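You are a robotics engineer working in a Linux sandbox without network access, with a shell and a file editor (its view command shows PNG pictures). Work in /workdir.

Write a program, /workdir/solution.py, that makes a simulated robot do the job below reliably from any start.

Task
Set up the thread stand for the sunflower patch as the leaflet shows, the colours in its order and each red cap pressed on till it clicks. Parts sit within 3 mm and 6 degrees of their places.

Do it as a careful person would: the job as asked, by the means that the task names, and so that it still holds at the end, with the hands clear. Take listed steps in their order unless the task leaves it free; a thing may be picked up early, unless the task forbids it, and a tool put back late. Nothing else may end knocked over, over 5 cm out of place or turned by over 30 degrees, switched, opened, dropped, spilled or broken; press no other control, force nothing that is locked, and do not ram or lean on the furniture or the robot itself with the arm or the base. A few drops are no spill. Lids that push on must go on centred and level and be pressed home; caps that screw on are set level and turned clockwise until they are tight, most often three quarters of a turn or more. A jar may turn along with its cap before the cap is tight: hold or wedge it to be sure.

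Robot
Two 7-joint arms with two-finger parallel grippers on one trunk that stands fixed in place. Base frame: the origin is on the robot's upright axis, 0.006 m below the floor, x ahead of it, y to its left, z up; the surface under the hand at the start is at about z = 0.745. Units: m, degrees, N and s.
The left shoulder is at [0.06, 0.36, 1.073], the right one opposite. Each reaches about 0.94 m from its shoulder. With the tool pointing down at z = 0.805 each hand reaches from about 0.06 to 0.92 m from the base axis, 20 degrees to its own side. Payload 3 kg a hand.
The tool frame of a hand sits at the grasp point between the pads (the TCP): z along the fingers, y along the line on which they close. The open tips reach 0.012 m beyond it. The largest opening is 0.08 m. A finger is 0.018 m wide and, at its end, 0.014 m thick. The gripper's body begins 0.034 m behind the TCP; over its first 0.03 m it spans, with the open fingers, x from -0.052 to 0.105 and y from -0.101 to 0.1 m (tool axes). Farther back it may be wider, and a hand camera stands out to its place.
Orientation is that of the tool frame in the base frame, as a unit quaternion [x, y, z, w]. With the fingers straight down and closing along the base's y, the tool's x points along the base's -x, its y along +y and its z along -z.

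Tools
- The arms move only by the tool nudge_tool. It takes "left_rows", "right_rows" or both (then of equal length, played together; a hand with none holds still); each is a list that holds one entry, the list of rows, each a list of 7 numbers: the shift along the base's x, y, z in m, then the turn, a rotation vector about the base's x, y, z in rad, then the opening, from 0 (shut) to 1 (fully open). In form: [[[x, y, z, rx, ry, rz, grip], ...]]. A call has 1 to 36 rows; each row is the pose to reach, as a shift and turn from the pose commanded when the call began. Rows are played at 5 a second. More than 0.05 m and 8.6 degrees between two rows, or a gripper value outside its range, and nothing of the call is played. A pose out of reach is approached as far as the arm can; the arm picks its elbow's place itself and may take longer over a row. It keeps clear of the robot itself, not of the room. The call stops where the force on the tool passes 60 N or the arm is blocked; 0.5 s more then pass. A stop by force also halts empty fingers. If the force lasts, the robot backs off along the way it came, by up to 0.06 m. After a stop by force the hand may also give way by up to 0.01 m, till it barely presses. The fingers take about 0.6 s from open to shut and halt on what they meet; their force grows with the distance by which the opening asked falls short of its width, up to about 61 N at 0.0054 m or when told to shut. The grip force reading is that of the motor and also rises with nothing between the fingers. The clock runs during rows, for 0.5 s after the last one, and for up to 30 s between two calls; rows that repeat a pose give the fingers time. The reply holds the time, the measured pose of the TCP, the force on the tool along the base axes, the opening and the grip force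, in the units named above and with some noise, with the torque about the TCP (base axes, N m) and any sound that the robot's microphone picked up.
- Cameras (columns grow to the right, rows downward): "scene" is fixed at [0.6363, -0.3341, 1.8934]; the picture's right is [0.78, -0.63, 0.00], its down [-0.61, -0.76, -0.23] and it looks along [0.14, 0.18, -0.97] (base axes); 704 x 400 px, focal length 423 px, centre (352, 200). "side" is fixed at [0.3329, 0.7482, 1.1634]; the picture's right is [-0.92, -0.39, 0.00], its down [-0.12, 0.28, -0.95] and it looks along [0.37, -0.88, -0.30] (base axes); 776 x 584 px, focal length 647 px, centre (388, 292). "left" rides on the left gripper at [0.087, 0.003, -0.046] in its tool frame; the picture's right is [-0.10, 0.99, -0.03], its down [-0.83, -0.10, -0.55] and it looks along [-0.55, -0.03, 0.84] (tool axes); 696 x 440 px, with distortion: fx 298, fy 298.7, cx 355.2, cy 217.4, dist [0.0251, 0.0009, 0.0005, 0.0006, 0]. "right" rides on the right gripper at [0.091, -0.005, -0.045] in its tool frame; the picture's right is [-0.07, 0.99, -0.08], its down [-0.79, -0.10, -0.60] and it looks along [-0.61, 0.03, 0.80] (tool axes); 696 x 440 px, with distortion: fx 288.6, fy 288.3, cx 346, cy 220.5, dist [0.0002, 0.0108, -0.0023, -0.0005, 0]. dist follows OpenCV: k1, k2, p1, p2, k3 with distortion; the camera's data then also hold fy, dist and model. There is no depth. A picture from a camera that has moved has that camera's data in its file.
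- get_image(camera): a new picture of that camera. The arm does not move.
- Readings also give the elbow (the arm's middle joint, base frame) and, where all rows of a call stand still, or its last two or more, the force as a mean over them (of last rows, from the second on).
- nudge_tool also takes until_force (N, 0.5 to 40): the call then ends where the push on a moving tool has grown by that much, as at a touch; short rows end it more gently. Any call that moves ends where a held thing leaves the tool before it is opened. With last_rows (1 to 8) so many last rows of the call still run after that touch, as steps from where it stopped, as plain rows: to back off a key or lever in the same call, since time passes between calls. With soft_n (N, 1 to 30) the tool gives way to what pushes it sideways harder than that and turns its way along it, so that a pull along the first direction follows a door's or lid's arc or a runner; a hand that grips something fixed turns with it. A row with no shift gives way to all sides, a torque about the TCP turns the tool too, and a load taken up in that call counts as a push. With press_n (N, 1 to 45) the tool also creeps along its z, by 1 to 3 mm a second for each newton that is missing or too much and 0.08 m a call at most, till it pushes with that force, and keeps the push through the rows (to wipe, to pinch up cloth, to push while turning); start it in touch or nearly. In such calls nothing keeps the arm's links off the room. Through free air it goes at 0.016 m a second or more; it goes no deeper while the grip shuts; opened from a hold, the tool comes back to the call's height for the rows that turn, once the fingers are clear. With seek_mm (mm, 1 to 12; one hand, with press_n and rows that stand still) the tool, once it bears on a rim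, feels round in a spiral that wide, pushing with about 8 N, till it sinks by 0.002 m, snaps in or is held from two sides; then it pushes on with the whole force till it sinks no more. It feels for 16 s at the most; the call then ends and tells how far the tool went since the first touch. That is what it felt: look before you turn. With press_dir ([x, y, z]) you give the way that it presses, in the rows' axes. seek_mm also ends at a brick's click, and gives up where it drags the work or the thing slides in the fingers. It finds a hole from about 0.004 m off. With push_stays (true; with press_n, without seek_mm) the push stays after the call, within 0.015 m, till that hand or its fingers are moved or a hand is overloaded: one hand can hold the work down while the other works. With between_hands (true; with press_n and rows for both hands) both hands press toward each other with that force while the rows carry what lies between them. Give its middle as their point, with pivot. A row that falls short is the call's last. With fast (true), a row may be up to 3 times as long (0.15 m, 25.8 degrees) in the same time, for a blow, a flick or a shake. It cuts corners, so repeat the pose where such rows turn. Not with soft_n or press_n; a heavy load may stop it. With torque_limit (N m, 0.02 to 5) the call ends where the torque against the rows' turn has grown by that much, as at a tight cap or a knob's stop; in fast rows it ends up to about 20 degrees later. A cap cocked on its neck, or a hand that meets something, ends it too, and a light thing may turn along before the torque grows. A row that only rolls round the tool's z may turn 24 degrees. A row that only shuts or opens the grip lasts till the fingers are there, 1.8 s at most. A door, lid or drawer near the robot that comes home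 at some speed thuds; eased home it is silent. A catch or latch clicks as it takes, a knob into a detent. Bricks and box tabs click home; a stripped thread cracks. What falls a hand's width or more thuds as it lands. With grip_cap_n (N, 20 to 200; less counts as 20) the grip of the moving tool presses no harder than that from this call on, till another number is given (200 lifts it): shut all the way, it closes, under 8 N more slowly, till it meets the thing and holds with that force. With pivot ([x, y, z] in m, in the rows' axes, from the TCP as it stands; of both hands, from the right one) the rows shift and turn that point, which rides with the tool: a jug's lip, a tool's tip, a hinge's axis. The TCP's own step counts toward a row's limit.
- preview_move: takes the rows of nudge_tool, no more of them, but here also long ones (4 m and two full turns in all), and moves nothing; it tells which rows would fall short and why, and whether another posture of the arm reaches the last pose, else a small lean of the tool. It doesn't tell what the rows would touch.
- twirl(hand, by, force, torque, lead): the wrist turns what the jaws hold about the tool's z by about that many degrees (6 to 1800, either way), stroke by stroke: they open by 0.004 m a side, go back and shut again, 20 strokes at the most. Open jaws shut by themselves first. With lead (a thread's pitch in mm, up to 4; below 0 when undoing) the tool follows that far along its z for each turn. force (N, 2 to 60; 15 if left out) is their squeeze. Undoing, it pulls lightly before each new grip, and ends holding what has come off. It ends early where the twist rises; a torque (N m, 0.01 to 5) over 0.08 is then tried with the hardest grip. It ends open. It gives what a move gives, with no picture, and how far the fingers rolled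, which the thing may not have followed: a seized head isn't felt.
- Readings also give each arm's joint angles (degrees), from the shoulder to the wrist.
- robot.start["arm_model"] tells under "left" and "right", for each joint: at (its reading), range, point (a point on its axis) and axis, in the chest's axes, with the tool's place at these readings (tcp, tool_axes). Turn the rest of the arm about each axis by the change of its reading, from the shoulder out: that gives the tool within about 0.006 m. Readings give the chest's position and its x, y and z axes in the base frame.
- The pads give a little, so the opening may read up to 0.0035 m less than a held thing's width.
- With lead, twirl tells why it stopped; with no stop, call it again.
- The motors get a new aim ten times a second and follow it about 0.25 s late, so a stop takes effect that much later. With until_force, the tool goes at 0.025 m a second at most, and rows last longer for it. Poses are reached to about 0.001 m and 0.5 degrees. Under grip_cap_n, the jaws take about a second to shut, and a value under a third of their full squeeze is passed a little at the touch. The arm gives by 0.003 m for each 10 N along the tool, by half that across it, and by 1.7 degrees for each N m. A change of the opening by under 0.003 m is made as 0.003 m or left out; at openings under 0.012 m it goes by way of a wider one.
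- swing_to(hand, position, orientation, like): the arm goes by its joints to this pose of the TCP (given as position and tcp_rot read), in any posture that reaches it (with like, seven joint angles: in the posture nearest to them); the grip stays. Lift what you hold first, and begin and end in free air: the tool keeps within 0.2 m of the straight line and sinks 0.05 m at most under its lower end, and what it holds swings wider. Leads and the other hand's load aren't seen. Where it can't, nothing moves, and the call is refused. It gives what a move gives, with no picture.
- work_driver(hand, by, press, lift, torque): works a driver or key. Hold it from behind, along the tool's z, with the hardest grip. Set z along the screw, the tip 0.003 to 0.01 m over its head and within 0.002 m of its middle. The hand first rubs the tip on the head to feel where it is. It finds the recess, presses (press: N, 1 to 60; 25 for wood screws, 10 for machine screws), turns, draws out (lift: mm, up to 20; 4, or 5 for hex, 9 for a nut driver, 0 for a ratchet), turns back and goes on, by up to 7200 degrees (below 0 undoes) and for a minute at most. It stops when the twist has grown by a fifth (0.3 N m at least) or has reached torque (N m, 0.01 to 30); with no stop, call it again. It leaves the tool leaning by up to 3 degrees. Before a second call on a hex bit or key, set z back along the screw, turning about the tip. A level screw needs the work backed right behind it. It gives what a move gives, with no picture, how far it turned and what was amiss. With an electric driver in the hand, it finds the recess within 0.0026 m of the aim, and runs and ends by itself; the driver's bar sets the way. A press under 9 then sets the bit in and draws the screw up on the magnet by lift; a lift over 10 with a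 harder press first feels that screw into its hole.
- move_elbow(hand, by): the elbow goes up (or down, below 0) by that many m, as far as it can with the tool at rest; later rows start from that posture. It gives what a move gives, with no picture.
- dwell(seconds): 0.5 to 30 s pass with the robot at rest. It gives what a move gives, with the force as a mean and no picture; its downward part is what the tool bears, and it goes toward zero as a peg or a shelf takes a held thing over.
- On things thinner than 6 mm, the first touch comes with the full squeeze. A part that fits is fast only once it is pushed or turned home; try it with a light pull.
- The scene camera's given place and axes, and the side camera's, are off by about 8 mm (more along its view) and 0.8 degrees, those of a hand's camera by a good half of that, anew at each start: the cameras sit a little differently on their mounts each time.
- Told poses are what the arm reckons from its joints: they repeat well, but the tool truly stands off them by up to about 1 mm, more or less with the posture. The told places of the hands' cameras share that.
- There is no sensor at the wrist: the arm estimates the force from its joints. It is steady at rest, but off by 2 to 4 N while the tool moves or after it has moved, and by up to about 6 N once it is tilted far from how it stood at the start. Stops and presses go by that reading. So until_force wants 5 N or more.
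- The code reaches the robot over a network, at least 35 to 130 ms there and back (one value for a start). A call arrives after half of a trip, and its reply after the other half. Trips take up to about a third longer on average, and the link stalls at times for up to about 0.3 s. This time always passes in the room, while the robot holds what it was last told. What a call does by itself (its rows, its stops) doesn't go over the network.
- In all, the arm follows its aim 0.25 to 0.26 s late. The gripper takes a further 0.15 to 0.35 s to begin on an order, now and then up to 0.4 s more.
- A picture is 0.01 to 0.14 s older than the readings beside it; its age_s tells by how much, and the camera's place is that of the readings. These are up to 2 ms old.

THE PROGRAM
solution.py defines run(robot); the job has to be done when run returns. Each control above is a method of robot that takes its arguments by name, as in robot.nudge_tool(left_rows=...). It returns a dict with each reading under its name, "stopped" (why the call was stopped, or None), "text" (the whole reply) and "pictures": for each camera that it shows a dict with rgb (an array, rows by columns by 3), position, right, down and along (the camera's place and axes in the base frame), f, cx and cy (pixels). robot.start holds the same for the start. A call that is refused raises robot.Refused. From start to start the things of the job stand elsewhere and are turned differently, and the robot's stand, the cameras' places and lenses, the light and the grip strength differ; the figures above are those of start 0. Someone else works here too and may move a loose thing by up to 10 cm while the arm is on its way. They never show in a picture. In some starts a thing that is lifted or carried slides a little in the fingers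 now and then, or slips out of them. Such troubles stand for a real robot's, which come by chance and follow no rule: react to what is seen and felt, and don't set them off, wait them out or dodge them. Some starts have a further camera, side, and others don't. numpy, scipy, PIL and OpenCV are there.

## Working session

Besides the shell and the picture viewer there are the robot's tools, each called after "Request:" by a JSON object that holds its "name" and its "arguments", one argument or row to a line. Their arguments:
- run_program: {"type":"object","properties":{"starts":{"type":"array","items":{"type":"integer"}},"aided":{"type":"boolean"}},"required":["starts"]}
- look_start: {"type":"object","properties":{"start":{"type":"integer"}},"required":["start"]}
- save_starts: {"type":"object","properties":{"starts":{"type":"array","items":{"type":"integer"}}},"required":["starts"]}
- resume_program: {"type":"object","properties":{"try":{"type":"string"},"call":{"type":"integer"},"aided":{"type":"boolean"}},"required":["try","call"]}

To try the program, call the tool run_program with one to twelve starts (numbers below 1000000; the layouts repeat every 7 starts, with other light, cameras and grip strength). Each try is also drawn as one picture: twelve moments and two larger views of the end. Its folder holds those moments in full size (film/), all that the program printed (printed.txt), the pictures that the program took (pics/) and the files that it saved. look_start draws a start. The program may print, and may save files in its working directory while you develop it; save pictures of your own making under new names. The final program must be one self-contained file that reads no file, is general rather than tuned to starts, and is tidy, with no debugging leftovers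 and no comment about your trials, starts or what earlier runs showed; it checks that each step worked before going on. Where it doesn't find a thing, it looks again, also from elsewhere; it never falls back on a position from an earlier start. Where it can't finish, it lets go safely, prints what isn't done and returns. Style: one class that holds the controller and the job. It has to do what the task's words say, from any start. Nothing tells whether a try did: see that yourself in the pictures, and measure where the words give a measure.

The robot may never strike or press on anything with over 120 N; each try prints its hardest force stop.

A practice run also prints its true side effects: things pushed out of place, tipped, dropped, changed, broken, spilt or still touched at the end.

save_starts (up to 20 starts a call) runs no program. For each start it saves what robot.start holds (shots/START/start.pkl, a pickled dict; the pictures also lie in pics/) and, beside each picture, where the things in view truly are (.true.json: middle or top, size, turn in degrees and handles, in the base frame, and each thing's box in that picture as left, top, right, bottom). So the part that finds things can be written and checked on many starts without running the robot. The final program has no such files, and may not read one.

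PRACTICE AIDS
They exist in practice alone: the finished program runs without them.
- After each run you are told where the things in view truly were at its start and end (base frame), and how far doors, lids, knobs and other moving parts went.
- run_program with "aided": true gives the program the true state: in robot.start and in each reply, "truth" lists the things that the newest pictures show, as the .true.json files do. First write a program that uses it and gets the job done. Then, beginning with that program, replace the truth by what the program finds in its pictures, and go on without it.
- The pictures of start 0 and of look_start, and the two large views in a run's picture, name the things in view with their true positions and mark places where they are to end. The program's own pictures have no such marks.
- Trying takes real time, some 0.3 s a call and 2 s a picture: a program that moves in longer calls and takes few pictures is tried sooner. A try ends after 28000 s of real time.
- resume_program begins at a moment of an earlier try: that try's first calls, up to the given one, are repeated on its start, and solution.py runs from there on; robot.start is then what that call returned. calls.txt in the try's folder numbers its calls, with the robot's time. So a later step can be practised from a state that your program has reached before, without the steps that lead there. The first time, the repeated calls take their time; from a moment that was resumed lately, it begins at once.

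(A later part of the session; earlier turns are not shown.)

```bash
cd /workdir && ls -la . src dev && wc -l src/*.py && cat build.sh dev/tail.py
```

```text
.:
total 228
drwxr-xr-x  9 agent agent  4096 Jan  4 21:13 .
drwxr-xr-x 22 root  root   4096 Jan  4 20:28 ..
-rwxr-xr-x  1 agent agent   155 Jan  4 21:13 build.sh
drwxr-xr-x  2 agent agent  4096 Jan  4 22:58 dev
-rw-r--r--  1 agent agent 93997 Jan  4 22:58 final.py
drwxr-xr-x  2 agent agent  4096 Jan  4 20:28 pics
drwxr-xr-x 26 agent agent  4096 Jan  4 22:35 runs
drwxr-xr-x 22 agent agent  4096 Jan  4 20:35 shots
-rw-r--r--  1 agent agent 96271 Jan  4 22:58 solution.py
drwxr-xr-x  2 agent agent  4096 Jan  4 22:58 src
drwxr-xr-x  3 agent agent  4096 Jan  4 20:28 start0
drwxr-xr-x  2 agent agent  4096 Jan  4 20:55 v

dev:
total 3540
drwxr-xr-x 2 agent agent    4096 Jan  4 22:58 .
drwxr-xr-x 9 agent agent    4096 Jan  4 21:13 ..
-rw-r--r-- 1 agent agent     702 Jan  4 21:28 bar1.py
-rw-r--r-- 1 agent agent    1090 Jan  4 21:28 bar2.py
-rw-r--r-- 1 agent agent    1607 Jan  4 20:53 base0.py
-rw-r--r-- 1 agent agent    2357 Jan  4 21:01 base1.py
-rwxr-xr-x 1 agent agent    1515 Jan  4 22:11 brief.sh
-rw-r--r-- 1 agent agent    1089 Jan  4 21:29 col1.py
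-rw-r--r-- 1 agent agent     736 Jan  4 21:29 col2.py
-rw-r--r-- 1 agent agent    1329 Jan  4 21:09 dims.py
-rw-r--r-- 1 agent agent    3201 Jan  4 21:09 dims2.py
-rw-r--r-- 1 agent agent    2589 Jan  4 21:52 dims3.py
-rw-r--r-- 1 agent agent    3991 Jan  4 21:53 dims4.py
-rw-r--r-- 1 agent agent     440 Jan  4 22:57 ed.py
-rw-r--r-- 1 agent agent     941 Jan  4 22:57 fallen.py
-rw-r--r-- 1 agent agent 3430375 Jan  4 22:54 held.pkl
-rw-r--r-- 1 agent agent     827 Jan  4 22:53 held.py
-rw-r--r-- 1 agent agent    1185 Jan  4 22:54 heldset.py
-rw-r--r-- 1 agent agent    1789 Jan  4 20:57 kin.py
-rw-r--r-- 1 agent agent    2021 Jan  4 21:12 leaf.py
-rw-r--r-- 1 agent agent    1272 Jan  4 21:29 leaf2.py
-rw-r--r-- 1 agent agent    2037 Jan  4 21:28 lib.py
-rw-r--r-- 1 agent agent     675 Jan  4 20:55 mont.py
-rw-r--r-- 1 agent agent    2072 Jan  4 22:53 odd.py
-rw-r--r-- 1 agent agent     588 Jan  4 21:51 prof.py
-rw-r--r-- 1 agent agent     968 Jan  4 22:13 replan.py
-rw-r--r-- 1 agent agent    1463 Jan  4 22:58 rescue.py
-rw-r--r-- 1 agent agent   71758 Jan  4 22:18 solution_006.py
-rw-r--r-- 1 agent agent    2274 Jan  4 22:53 tail.py
-rw-r--r-- 1 agent agent    2277 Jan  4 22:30 world.py
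-rw-r--r-- 1 agent agent     339 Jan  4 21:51 zoom.py

src:
total 120
drwxr-xr-x 2 agent agent  4096 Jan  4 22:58 .
drwxr-xr-x 9 agent agent  4096 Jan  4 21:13 ..
-rw-r--r-- 1 agent agent  2427 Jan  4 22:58 10_head.py
-rw-r--r-- 1 agent agent 10503 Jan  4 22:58 20_geometry.py
-rw-r--r-- 1 agent agent  8040 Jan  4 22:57 30_vision.py
-rw-r--r-- 1 agent agent 12184 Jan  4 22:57 35_detect.py
-rw-r--r-- 1 agent agent  7257 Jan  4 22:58 37_fallen.py
-rw-r--r-- 1 agent agent 13675 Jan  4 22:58 40_arm.py
-rw-r--r-- 1 agent agent 13132 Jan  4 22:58 50_job.py
-rw-r--r-- 1 agent agent  8226 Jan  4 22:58 55_plan.py
-rw-r--r-- 1 agent agent  6483 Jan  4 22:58 58_track.py
-rw-r--r-- 1 agent agent 11695 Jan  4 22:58 60_handle.py
-rw-r--r-- 1 agent agent   375 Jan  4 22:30 90_run.py
   50 src/10_head.py
  242 src/20_geometry.py
  153 src/30_vision.py
  229 src/35_detect.py
  125 src/37_fallen.py
  270 src/40_arm.py
  262 src/50_job.py
  140 src/55_plan.py
  107 src/58_track.py
  216 src/60_handle.py
   15 src/90_run.py
 1809 total
#!/bin/bash
cd /workdir; cat src/*.py > final.py; cat final.py dev/tail.py $@ > solution.py; python3 -c "import ast;ast.parse(open('solution.py').read())"


# ---- development hooks
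import pickle as _pk, time as _tm, traceback as _tb, copy as _cp
np.set_printoptions(suppress=True,linewidth=250,precision=4)
def _fmt(w):
    if isinstance(w,(float,np.floating)): return '%.4f'%w
    return str(w).replace('np.float64','').replace('array','')
class _Spy:
    def __init__(s,r,log): s._r=r; s._log=log; s.start=r.start; s.Refused=r.Refused; s.n=0
    def __getattr__(s,name):
        def f(**k):
            s.n+=1
            try: rep=getattr(s._r,name)(**k)
            except s._r.Refused as e:
                s._log('  #%d %s REFUSED %s'%(s.n,name,e)); raise
            if name!='get_image':
                h=k.get('hand') or ('left' if 'left_rows' in k else 'right')
                extra=[l for l in rep['text'].split('\n') if not l.startswith(('left_','right_','chest','time_s')) and 'joints allow' not in l and 'stops so far' not in l]
                rows=k.get(h+'_rows',[[[0]*7]])[0]
                s._log('  #%d %s %s t=%s n=%d d=%s %s -> %s F%s w%s/%s q%s %s %s'%(s.n,name[:5],h[0],rep.get('time_s'),len(rows),np.round(np.array(rows[-1][:3])*1000,1),{a:b for a,b in k.items() if 'rows' not in a} or '',rep.get(h+'_position'),rep.get(h+'_contact_force'),rep.get(h+'_gripper_width'),rep.get(h+'_grasp_force'),[int(q) for q in rep.get(h+'_joint angles',[])],rep['stopped'] or '',extra or ''))
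            s.truth=rep.get('truth')
            return rep
        return f
def run(robot):
    fh=open('log.txt','w'); recs=[]; t0=_tm.process_time()
    def log(*w): fh.write(' '.join(_fmt(x) for x in w)+'\n'); fh.flush()
    spy=_Spy(robot,log)
    class Dev(ThreadStandJob):
        def note(self,*w): log('[%d]'%(_tm.process_time()-t0),*w)
        def look(self,arm):
            s=super().look(arm)
            state={k:v for k,v in vars(self).items() if k not in('robot','readings')}
            recs.append(_pk.dumps(dict(n=spy.n,shot=altered(s,rgb=None),state=state,truth=spy.truth)))
            log('  #%d look %s'%(spy.n,arm.hand)); return s
    try:
        job=Dev(spy)
        if '_experiment' in globals(): _experiment(job)
        else: job.run()
    except Exception:
        log(_tb.format_exc()); print(_tb.format_exc()[-300:])
    _pk.dump(recs,open('recs.pkl','wb')); log('cpu',_tm.process_time()-t0)
```

```bash
cd /workdir && cat src/10_head.py src/20_geometry.py src/30_vision.py
```

```text
"""Sets up the thread stand as its leaflet shows: seats, reels, caps, masts, guide bar.

Parts are measured by fitting their outlines in the pictures of the hand cameras, whose mounts are
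calibrated first. The hands lean, with the camera on the upper side, so that they reach farther and
see the held part and its place together from above. Lengths are in m, angles in degrees.
"""
import itertools
import re
from types import SimpleNamespace

import cv2
import numpy as np
from scipy.optimize import linear_sum_assignment
from scipy.spatial import KDTree
from scipy.spatial.transform import Rotation

MM = 0.001
UP = np.array([0.0, 0.0, 1.0])
SIDE = {"left": 1, "right": -1}
FULL_OPENING = 0.08
PICK_GAP, RELEASE_GAP = 5 * MM, 3 * MM
HOVER = 0.06
# Where a part is aimed at its place, ahead and to the left, one try after another.
FEELING_STEPS = MM * np.array([(0, 0), (0, 0), (1.4, 0), (-1.4, 0), (0, 1.4), (0, -1.4), (2.8, 0), (-2.8, 0)])

# Proportions of the kit in mm. Its true size is measured and scales them all.
KIT = SimpleNamespace(
    plate_x=129.8, plate_y=55.8, plate_h=18.0, plate_round=3.2,
    pitch=60.0, spindle_y=-22.0, spindle_r=3.9, spindle_h=101.0, tip_r=2.5, tip_h=2.5,
    socket_x=92.0, socket_y=36.0, socket_r=11.0, socket_h=40.0, socket_bore=6.2,
    seat_r=22.0, seat_h=11.0, seat_round=1.7, seat_bore=5.2,
    reel_r=19.85, reel_h=62.0, flange_h=3.0, thread_r=17.0, reel_bore=4.5,
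    cap_r=13.7, cap_h=13.0, cap_round=2.0, cap_bore=4.2,
    mast_r=5.8, mast_h=156.0, pin_r=4.0, pin_h=16.0, pin_tip=5.0,
    bar_x=110.0, bar_y=9.0, bar_h=13.0, bar_bore=4.1, eye_r=1.7, eye_pitch=40.0,
    block_x=59.8, block_y=29.3, block_h=28.0, block_hole=30.0, block_floor=8.0,
    leaflet_w=435.0, leaflet_h=311.0, leaflet_slope=60.0)

# What marks the inside of an outline, as weights of red, green and blue; ANY takes any contrast.
LIGHT, DARK, RED, WOOD, ANY = range(5)
TONES = np.array([[0.33, 0.34, 0.33], [-0.33, -0.34, -0.33], [1, -0.7, -0.3], [1, 0, -1], [0, 0, 0]])

# Thread colours: hue, and chroma as a share of white.
THREADS = {"blue": (-138, 0.15), "green": (118, 0.10), "yellow": (42, 0.33), "brown": (22, 0.10),
           "pink": (-20, 0.19), "purple": (-86, 0.11)}
# The leftmost reel's place in the leaflet's drawings (shares of width and height), and the step to the next.
DRAWN_REELS = {"step 3": (0.554, 0.680), "finished": (0.553, 0.202)}
DRAWN_STEP = np.array([0.0433, -0.0085])


# ---------------------------------------------------------------- shapes

def unit(v):
    return v / np.maximum(np.linalg.norm(v, axis=-1, keepdims=True), 1e-12)


def flat(v):
    return np.asarray(v) * [1, 1, 0]


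def span(a, b):
    """Distance on the ground plan."""
    return np.linalg.norm((np.asarray(a) - b)[..., :2], axis=-1)


def wrap(angle, period=360):
    return (angle + period / 2) % period - period / 2


def bearing(v):
    return np.degrees(np.arctan2(v[..., 1], v[..., 0]))


def turn(rotvec):
    return Rotation.from_rotvec(rotvec).as_matrix()


def yawed(angle):
    return turn(np.radians(angle) * UP)


def pointing(axis):
    """Axes whose z is the given direction and whose y is level."""
    return yawed(bearing(axis)) @ turn([0, np.arccos(np.clip(axis[2], -1, 1)), 0])


def lean(thing):
    return np.degrees(np.arccos(np.clip(thing.R[2, 2], -1, 1)))


def rod(r, z0, z1, tone=None, x=0.0, y=0.0, fillet=0.0, weight=1.0):
    return SimpleNamespace(round=True, mid=np.array([x, y, (z0 + z1) / 2]) * MM, tone=tone, weight=weight,
                           half=np.array([r, r, (z1 - z0) / 2]) * MM, fillet=fillet * MM)


def box(hx, hy, z0, z1, tone=None, x=0.0, y=0.0, fillet=0.0, weight=1.0):
    solid = rod(hx, z0, z1, tone, x, y, fillet, weight)
    solid.round, solid.half[1] = False, hy * MM
    return solid


def hole(r, z, x=0.0, y=0.0, weight=1.0):
    return rod(r, z, z, DARK, x, y, weight=weight)


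def kit_shapes(k):
    """The solids of each kind of thing, about the middle of its underside."""
    stand = [box(k.plate_x, k.plate_y, 0, k.plate_h, LIGHT, fillet=k.plate_round, weight=0.6)]
    for x in (np.arange(4) - 1.5) * k.pitch:
        stand.append(rod(k.spindle_r, k.plate_h, k.spindle_h - k.tip_h, ANY, x, k.spindle_y))
        stand.append(rod(k.tip_r, k.spindle_h - k.tip_h, k.spindle_h, None, x, k.spindle_y))
    for x in (-k.socket_x, k.socket_x):
        stand.append(rod(k.socket_r, k.plate_h, k.socket_h, None, x, k.socket_y))
        stand.append(hole(k.socket_bore, k.socket_h, x, k.socket_y))
    bar = [box(k.bar_x, k.bar_y, 0, k.bar_h, ANY, weight=0.1)]
    bar += [hole(k.bar_bore, k.bar_h, x) for x in (-k.socket_x, k.socket_x)]
    bar += [hole(k.eye_r, k.bar_h, x, weight=0.6) for x in (np.arange(4) - 1.5) * k.eye_pitch]
    return {
        "stand": stand,
        "bar": bar,
        "seat": [rod(k.seat_r, 0, k.seat_h, DARK, fillet=k.seat_round), hole(k.seat_bore, k.seat_h, weight=0.3)],
        "cap": [rod(k.cap_r, 0, k.cap_h, RED, fillet=k.cap_round)],
        "reel": [rod(k.reel_r, k.reel_h - k.flange_h, k.reel_h, LIGHT), hole(k.reel_bore, k.reel_h, weight=0.3),
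                 rod(k.thread_r, k.flange_h, k.reel_h - k.flange_h), rod(k.reel_r, 0, k.flange_h, LIGHT, weight=0.5)],
        "mast": [rod(k.mast_r, 0, k.mast_h - k.pin_h, ANY), rod(k.pin_r, k.mast_h - k.pin_h, k.mast_h - k.pin_tip, ANY),
                 rod(k.tip_r, k.mast_h - k.pin_tip, k.mast_h)],
        "block": [box(k.block_x, k.block_y, 0, k.block_h, WOOD)],
        "leaflet": [box(k.leaflet_w / 2, k.leaflet_h / 2, -1, 0, LIGHT, y=k.leaflet_h / 2)],
    }


SHAPES = kit_shapes(KIT)
# The parts in the order of the leaflet's steps, with their half sizes in mm.
PARTS = {"seat": (KIT.seat_r, KIT.seat_r, KIT.seat_h / 2), "reel": (KIT.reel_r, KIT.reel_r, KIT.reel_h / 2),
         "cap": (KIT.cap_r, KIT.cap_r, KIT.cap_h / 2), "mast": (KIT.mast_r, KIT.mast_r, KIT.mast_h / 2),
         "bar": (KIT.bar_x, KIT.bar_y, KIT.bar_h / 2)}
REVERSIBLE = ("seat", "reel", "bar")


def make(kind, p, R=None, size=1.0):
    return SimpleNamespace(kind=kind, shape=SHAPES[kind], p=np.array(p, float), R=np.eye(3) if R is None else np.array(R),
                           size=size, colour=None, place=None, mounted=False, clicked=False)


def altered(original, **changes):
    return SimpleNamespace(**{**vars(original), **changes})


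def spot(thing, x=0.0, y=0.0, z=0.0):
    """A point of a thing, given in the kit's mm, in the base frame."""
    return thing.p + thing.R @ np.array([x, y, z]) * MM * thing.size


def middle(part):
    return spot(part, z=PARTS[part.kind][2])


def posed(part, centre, R):
    """A part with its middle at a point, and with these axes."""
    return altered(part, p=centre - R[:, 2] * PARTS[part.kind][2] * MM * part.size, R=R)


def flipped(part):
    return posed(part, middle(part), part.R * [1, -1, -1])


def places_on(carrier, kind):
    """The places for a kind of part on the stand or the block, from left to right.

    'at' is the part's underside when it is home, 'depth' its way there from the first touch.
    """
    k = KIT
    spindles = [((i - 1.5) * k.pitch, k.spindle_y) for i in range(4)]
    plan, home, entry = {
        ("stand", "seat"): (spindles, k.plate_h, k.spindle_h),
        ("stand", "reel"): (spindles, k.plate_h + k.seat_h, k.spindle_h),
        ("stand", "cap"): (spindles, k.plate_h + k.seat_h + k.reel_h, k.spindle_h),
        ("stand", "mast"): ([(-k.socket_x, k.socket_y), (k.socket_x, k.socket_y)], k.plate_h, k.socket_h),
        ("stand", "bar"): ([(0, k.socket_y)], k.plate_h + k.mast_h - k.pin_h, k.plate_h + k.mast_h),
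        ("block", "mast"): ([(-k.block_hole, 0), (k.block_hole, 0)], k.block_floor, k.block_h),
    }[carrier.kind, kind]
    return [SimpleNamespace(carrier=carrier, at=(x, y, home), depth=(entry - home) * MM * carrier.size) for x, y in plan]


def finger_shape(opening):
    """Both fingers in the tool frame."""
    y = opening / 2 / MM
    return [solid for s in (1, -1) for solid in (
        box(9, 7.5, -9, 12, y=s * (y + 7.5)), box(10, 8.5, -22, -9, y=s * (y + 13.5)),
        box(11, 13.5, -44, -22, y=s * (y + 13.5)))]


def pack(things):
    """All solids of some things as arrays: middle, axes, half sizes, roundness."""
    rows = [(t.p + t.R @ s.mid * t.size, t.R, (s.half - 0.4 * s.fillet) * t.size, s.round)
            for t in things for s in t.shape if s.half[2] > 0]
    return [np.array(column) for column in zip(*rows)]


def surface_points(shape):
    """Points spread over a shape's faces."""
    points = []
    for solid in (s for s in shape if s.half[2] > 0):
        spacing = np.clip(np.sort(solid.half)[1] / 6, 5 * MM, 20 * MM)
        ticks = [np.linspace(-1, 1, 2 + int(2 * half / spacing)) for half in solid.half]
        grid = np.array(list(itertools.product(*ticks)))
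        grid = grid[abs(grid).max(1) == 1]
        if solid.round:
            grid[:, :2] = unit(grid[:, :2]) * abs(grid[:, :2]).max(1)[:, None]
        points.append(solid.mid + grid * solid.half)
    return np.vstack(points)


SURFACES = {kind: surface_points(shape) for kind, shape in SHAPES.items()}


def surface(*things):
    points = [SURFACES[t.kind] if t.kind in SURFACES else surface_points(t.shape) for t in things]
    return np.vstack([np.zeros((0, 3))] + [t.p + local @ t.R.T * t.size for t, local in zip(things, points)])


def hidden(eye, points, things, grow):
    """Which points lie behind or inside the things, each grown by a margin."""
    if not things or not len(points):
        return np.zeros(len(points), bool)
    mid, axes, half, is_round = pack(things)
    half = (half + grow)[:, None]
    start = np.einsum("sj,sjk->sk", eye - mid, axes)[:, None]
    ray = (points - eye) @ axes + 1e-12
    lo, hi = (-half - start) / ray, (half - start) / ray
    enter, leave = np.minimum(lo, hi).max(2), np.maximum(lo, hi).min(2)
    a, b = (ray[..., :2] ** 2).sum(2), (ray * start)[..., :2].sum(2)
    reach = b * b - a * ((start[..., :2] ** 2).sum(2) - half[..., 0] ** 2)
    root = np.sign(reach) * np.sqrt(abs(reach))
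    enter = np.where(is_round[:, None], np.maximum(enter, (-b - root) / a), enter)
    leave = np.where(is_round[:, None], np.minimum(leave, (-b + root) / a), leave)
    return (np.maximum(enter, 0) < np.minimum(leave, 1)).any(0)


def inside(point, things, grow):
    return hidden(point + 1e-5, point[None], things, grow)[0]


def solid_outline(solid, eye):
    """Points, tangents and outward directions of a solid's outline, seen from a point in its thing's frame."""
    eye = eye - solid.mid
    half = solid.half - solid.fillet
    if solid.round:
        angle = np.linspace(0, 2 * np.pi, int(np.clip(solid.half[0] / MM * 4, 12, 56)), endpoint=False)
        wall = np.stack([np.cos(angle), np.sin(angle), 0 * angle], 1)
        rim = wall * half
    else:
        wall, rim = [], []
        for axis, sign in itertools.product((0, 1), (1, -1)):
            count = int(np.clip(solid.half[1 - axis] / MM / 2.5, 6, 40))
            for t in np.linspace(-1, 1, count + 2)[1:-1]:
                wall.append(sign * np.eye(3)[axis])
                rim.append((wall[-1] + t * np.eye(3)[1 - axis]) * half)
        wall, rim = np.array(wall), np.array(rim)
    if solid.half[2] == 0:
        shown = np.full(len(rim), unit(eye)[2] > 0.3)
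        return rim[shown] + solid.mid, np.cross(UP, wall)[shown], wall[shown]
    pieces = []
    facing = ((eye - rim) * wall).sum(1) > 0
    for sign in (1, -1):
        shown = facing != (sign * eye[2] > half[2])
        pieces.append((rim[shown] + sign * half * UP, np.cross(UP, wall)[shown], wall[shown] + sign * UP))
    away = np.hypot(eye[0], eye[1])
    if solid.round and away > half[0] and half[2] > 4 * MM:
        heights = np.linspace(-half[2], half[2], int(np.clip(solid.half[2] / MM / 1.5, 3, 30)) + 2)[1:-1, None]
        for sign in (1, -1):
            angle = np.arctan2(eye[1], eye[0]) + sign * np.arccos(half[0] / away)
            out = np.array([np.cos(angle), np.sin(angle), 0])
            pieces.append((out * half + heights * UP, 0 * heights + UP, 0 * heights + out))
    points, tangent, outward = (np.vstack(column) for column in zip(*pieces))
    normal = unit(np.cross(tangent, eye - points))
    normal *= np.sign((normal * outward).sum(1))[:, None]
    return points + solid.mid + solid.fillet * normal, tangent, normal


def outline(thing, eye):
    """Points, tangents, outward directions, tones and weights of a thing's outline in the base frame."""
    local_eye = (eye - thing.p) @ thing.R / thing.size
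    pieces = []
    for solid in thing.shape:
        if solid.tone is not None:
            points, tangent, outward = solid_outline(solid, local_eye)
            pieces.append((thing.p + points @ thing.R.T * thing.size, tangent @ thing.R.T, outward @ thing.R.T,
                           np.full(len(points), solid.tone), np.full(len(points), solid.weight)))
    return [np.concatenate(column) for column in zip(*pieces)]


# ---------------------------------------------------------------- measuring in pictures

def make_shot(picture, hand=None):
    """A picture with its camera. 'fingers' lists what of the robot is in the way."""
    axes = Rotation.from_matrix(np.stack([picture[k] for k in ("right", "down", "along")], 1)).as_matrix()
    return SimpleNamespace(
        rgb=cv2.GaussianBlur(np.asarray(picture["rgb"], np.float32), (0, 0), 0.8), hand=hand,
        eye=np.array(picture["position"], float), axes=axes, dist=picture.get("dist", np.zeros(5)),
        focal=np.array([picture["f"], picture.get("fy", picture["f"])]),
        centre=np.array([picture["cx"], picture["cy"]]) - 0.5, fingers=[], slack=7 * MM)


def distort(shot, xy):
    k1, k2, p1, p2, k3 = shot.dist
    x, y = np.moveaxis(np.clip(xy, -3, 3), -1, 0)
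    r2 = np.minimum(x * x + y * y, 3.5)
    gain = 1 + r2 * (k1 + r2 * (k2 + r2 * k3))
    return np.stack([x * gain + 2 * p1 * x * y + p2 * (r2 + 2 * x * x),
                     y * gain + 2 * p2 * x * y + p1 * (r2 + 2 * y * y)], -1)


def project(shot, points):
    seen = (points - shot.eye) @ shot.axes
    return distort(shot, seen[..., :2] / np.maximum(seen[..., 2:], 1e-4)) * shot.focal + shot.centre


def rays(shot, pixels):
    goal = (pixels - shot.centre) / shot.focal
    xy = goal
    for _ in range(8):
        xy = xy + 0.85 * (goal - distort(shot, xy))
    return np.concatenate([xy, np.ones_like(xy[..., :1])], -1) @ shot.axes.T


def at_height(shot, pixels, z):
    ray = rays(shot, pixels)
    return shot.eye + ray * (z - shot.eye[2]) / np.minimum(ray[..., 2:], -1e-3)


def in_frame(shot, pixels, border=3):
    return ((pixels >= border) & (pixels <= np.array(shot.rgb.shape[1::-1]) - 1 - border)).all(-1)


def sample(image, pixels):
    grid = np.asarray(pixels, np.float32)
    values = cv2.remap(image, grid.reshape(len(grid), -1, 2), None, cv2.INTER_LINEAR, borderMode=cv2.BORDER_REPLICATE)
    return values.reshape(grid.shape[:-1] + image.shape[2:])


def in_sight(shot, points, others=()):
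    return (in_frame(shot, project(shot, points)) & ~hidden(shot.eye, points, shot.fingers, shot.slack)
            & ~hidden(shot.eye, points, others, 1.5 * MM))


def visible_outline(shot, thing, others):
    """The part of a thing's outline that a picture shows, with its pixels and their outward normals."""
    columns = outline(thing, shot.eye)
    own = ~hidden(shot.eye, columns[0], [thing], -0.3 * MM)
    shown = own & in_sight(shot, columns[0], others)
    points, tangent, outward, tone, weight = (column[shown] for column in columns)
    pixels = project(shot, points)
    normal = unit(project(shot, points + 1e-4 * tangent) - pixels)[:, ::-1] * [1, -1]
    normal *= np.sign(((project(shot, points + 1e-4 * outward) - pixels) * normal).sum(1))[:, None]
    return SimpleNamespace(shot=shot, points=points, pixels=pixels, normal=normal, tone=tone, weight=weight,
                           share=shown.sum() / max(own.sum(), 1))


def contrast(step, tone):
    """How well colour steps (inside less outside; points first, colours last) agree with the tones."""
    shape = (len(tone),) + (1,) * (step.ndim - 2)
    return np.where((tone == ANY).reshape(shape), 0.6 * np.linalg.norm(step, axis=-1),
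                    (step * TONES[tone].reshape(shape + (3,))).sum(-1))


def slide(shots, thing, others, reach, axes=((1, 0, 0), (0, 1, 0))):
    """The thing shifted along one or two axes, by up to reach, to where its outline has the best 'score'."""
    edges = [e for e in (visible_outline(shot, thing, others) for shot in shots) if len(e.points) >= 12]
    if not edges:
        return altered(thing, score=0.0)
    pixel_sizes = [np.linalg.norm(e.points.mean(0) - e.shot.eye) / e.shot.focal[0] for e in edges]
    step = max(1.3 * min(pixel_sizes), reach / (18 if len(axes) > 1 else 80))
    ticks = np.arange(-int(reach / step), int(reach / step) + 1) * step
    shifts = np.array(list(itertools.product(ticks, repeat=len(axes)))) @ axes
    score = 0
    for edge, pixel_size in zip(edges, pixel_sizes):
        keep = slice(None, None, 1 + len(edge.points) // 150)
        pixels, rgb = project(edge.shot, edge.points[keep, None] + shifts), edge.shot.rgb
        across = edge.normal[keep, None] * max(step / pixel_size, 1.3)
        strength = contrast(sample(rgb, pixels - across) - sample(rgb, pixels + across), edge.tone[keep])
        score += (strength / (abs(strength) + 20)).sum(0) / (len(pixels) + 10) / len(shots)
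    return altered(thing, p=thing.p + shifts[score.argmax()], score=score.max())


def find_edges(shot, thing, others, reach):
    """For each outline point: how many pixels outward the picture's edge lies, and how clear it is."""
    edge = visible_outline(shot, thing, others)
    if len(edge.points) < 6:
        return None
    ticks = np.arange(-reach - 1.5, reach + 1.51, 0.5)
    line = edge.pixels[:, None] + ticks[:, None] * edge.normal[:, None]
    along = edge.normal[:, None, ::-1] * [1, -1]
    profile = sum(sample(shot.rgb, line + t * along) for t in (-1, 0, 1)) / 3
    strength = contrast(profile[:, :-4] - profile[:, 4:], edge.tone)
    before, here, after, ticks = strength[:, :-2], strength[:, 1:-1], strength[:, 2:], ticks[3:-3]
    merit = np.where((here >= before) & (here > after), np.maximum(here, 0), 0) * np.exp(-0.7 * (ticks / reach) ** 2)
    best = np.arange(len(merit)), merit.argmax(1)
    bend = np.minimum(before[best] - 2 * here[best] + after[best], -1e-6)
    edge.offset = ticks[best[1]] + np.clip(0.25 * (before[best] - after[best]) / bend, -0.25, 0.25)
    edge.clear = np.where(merit[best] > 0, np.clip((here[best] - 2.5) / 10, 0, 1), 0)
    edge.slope = np.stack([((project(shot, edge.points + 1e-4 * axis) - edge.pixels) * edge.normal).sum(1) / 1e-4
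                           for axis in np.eye(3)], 1)
    return edge


def robust_solve(jacobian, offset, weight, stiffness, drift, width):
    """The step that explains most offsets, with a prior that pulls the drift so far back to zero."""
    step = np.zeros(jacobian.shape[1])
    for scale in np.geomspace(max(width, 0.5), max(width / 6, 0.4), 6):
        w = weight / (1 + ((offset - jacobian @ step) / scale) ** 2) ** 2
        step = np.linalg.solve(jacobian.T @ (jacobian * w[:, None]) + np.diag(stiffness),
                               jacobian.T @ (w * offset) - stiffness * drift)
    return step


def fit(shots, thing, others, freedom, reaches=(5, 3, 2), pivot=None, frame=None):
    """The thing fitted to the pictures' edges; 'support' is the share of its outline that found an edge.

    freedom: expected shift (mm) along and turn (degrees) about the frame's axes, and change of size (%).
    """
    frame = np.eye(3) if frame is None else frame
    pivot = thing.p if pivot is None else pivot
    sigma = np.concatenate([np.multiply(freedom[:3], MM), np.radians(freedom[3:6]), [freedom[6] / 100]])
    drift = np.zeros(7)
    thing = altered(thing, support=0.0, share=0.0)
    for reach in reaches:
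        edges = [e for e in (find_edges(shot, thing, others, reach) for shot in shots) if e]
        if not edges:
            break
        slope, points, offset, clear, weight = (np.concatenate([getattr(e, name) for e in edges])
                                                for name in ("slope", "points", "offset", "clear", "weight"))
        arm = points - pivot
        jacobian = np.hstack([slope @ frame, np.cross(arm, slope) @ frame, (arm * slope).sum(1)[:, None]])
        step = robust_solve(jacobian, offset, clear * weight, (sigma + 1e-8) ** -2, drift, reach)
        drift += step
        R = turn(frame @ step[3:6])
        found = (abs(offset - jacobian @ step) < 1.0) * np.minimum(3 * clear, 1)
        thing = altered(thing, p=pivot + frame @ step[:3] + R @ (thing.p - pivot) * (1 + step[6]), R=R @ thing.R,
                        size=thing.size * (1 + step[6]), support=np.average(found, weights=weight),
                        share=max(e.share for e in edges))
        pivot = pivot + frame @ step[:3]
    return thing
```

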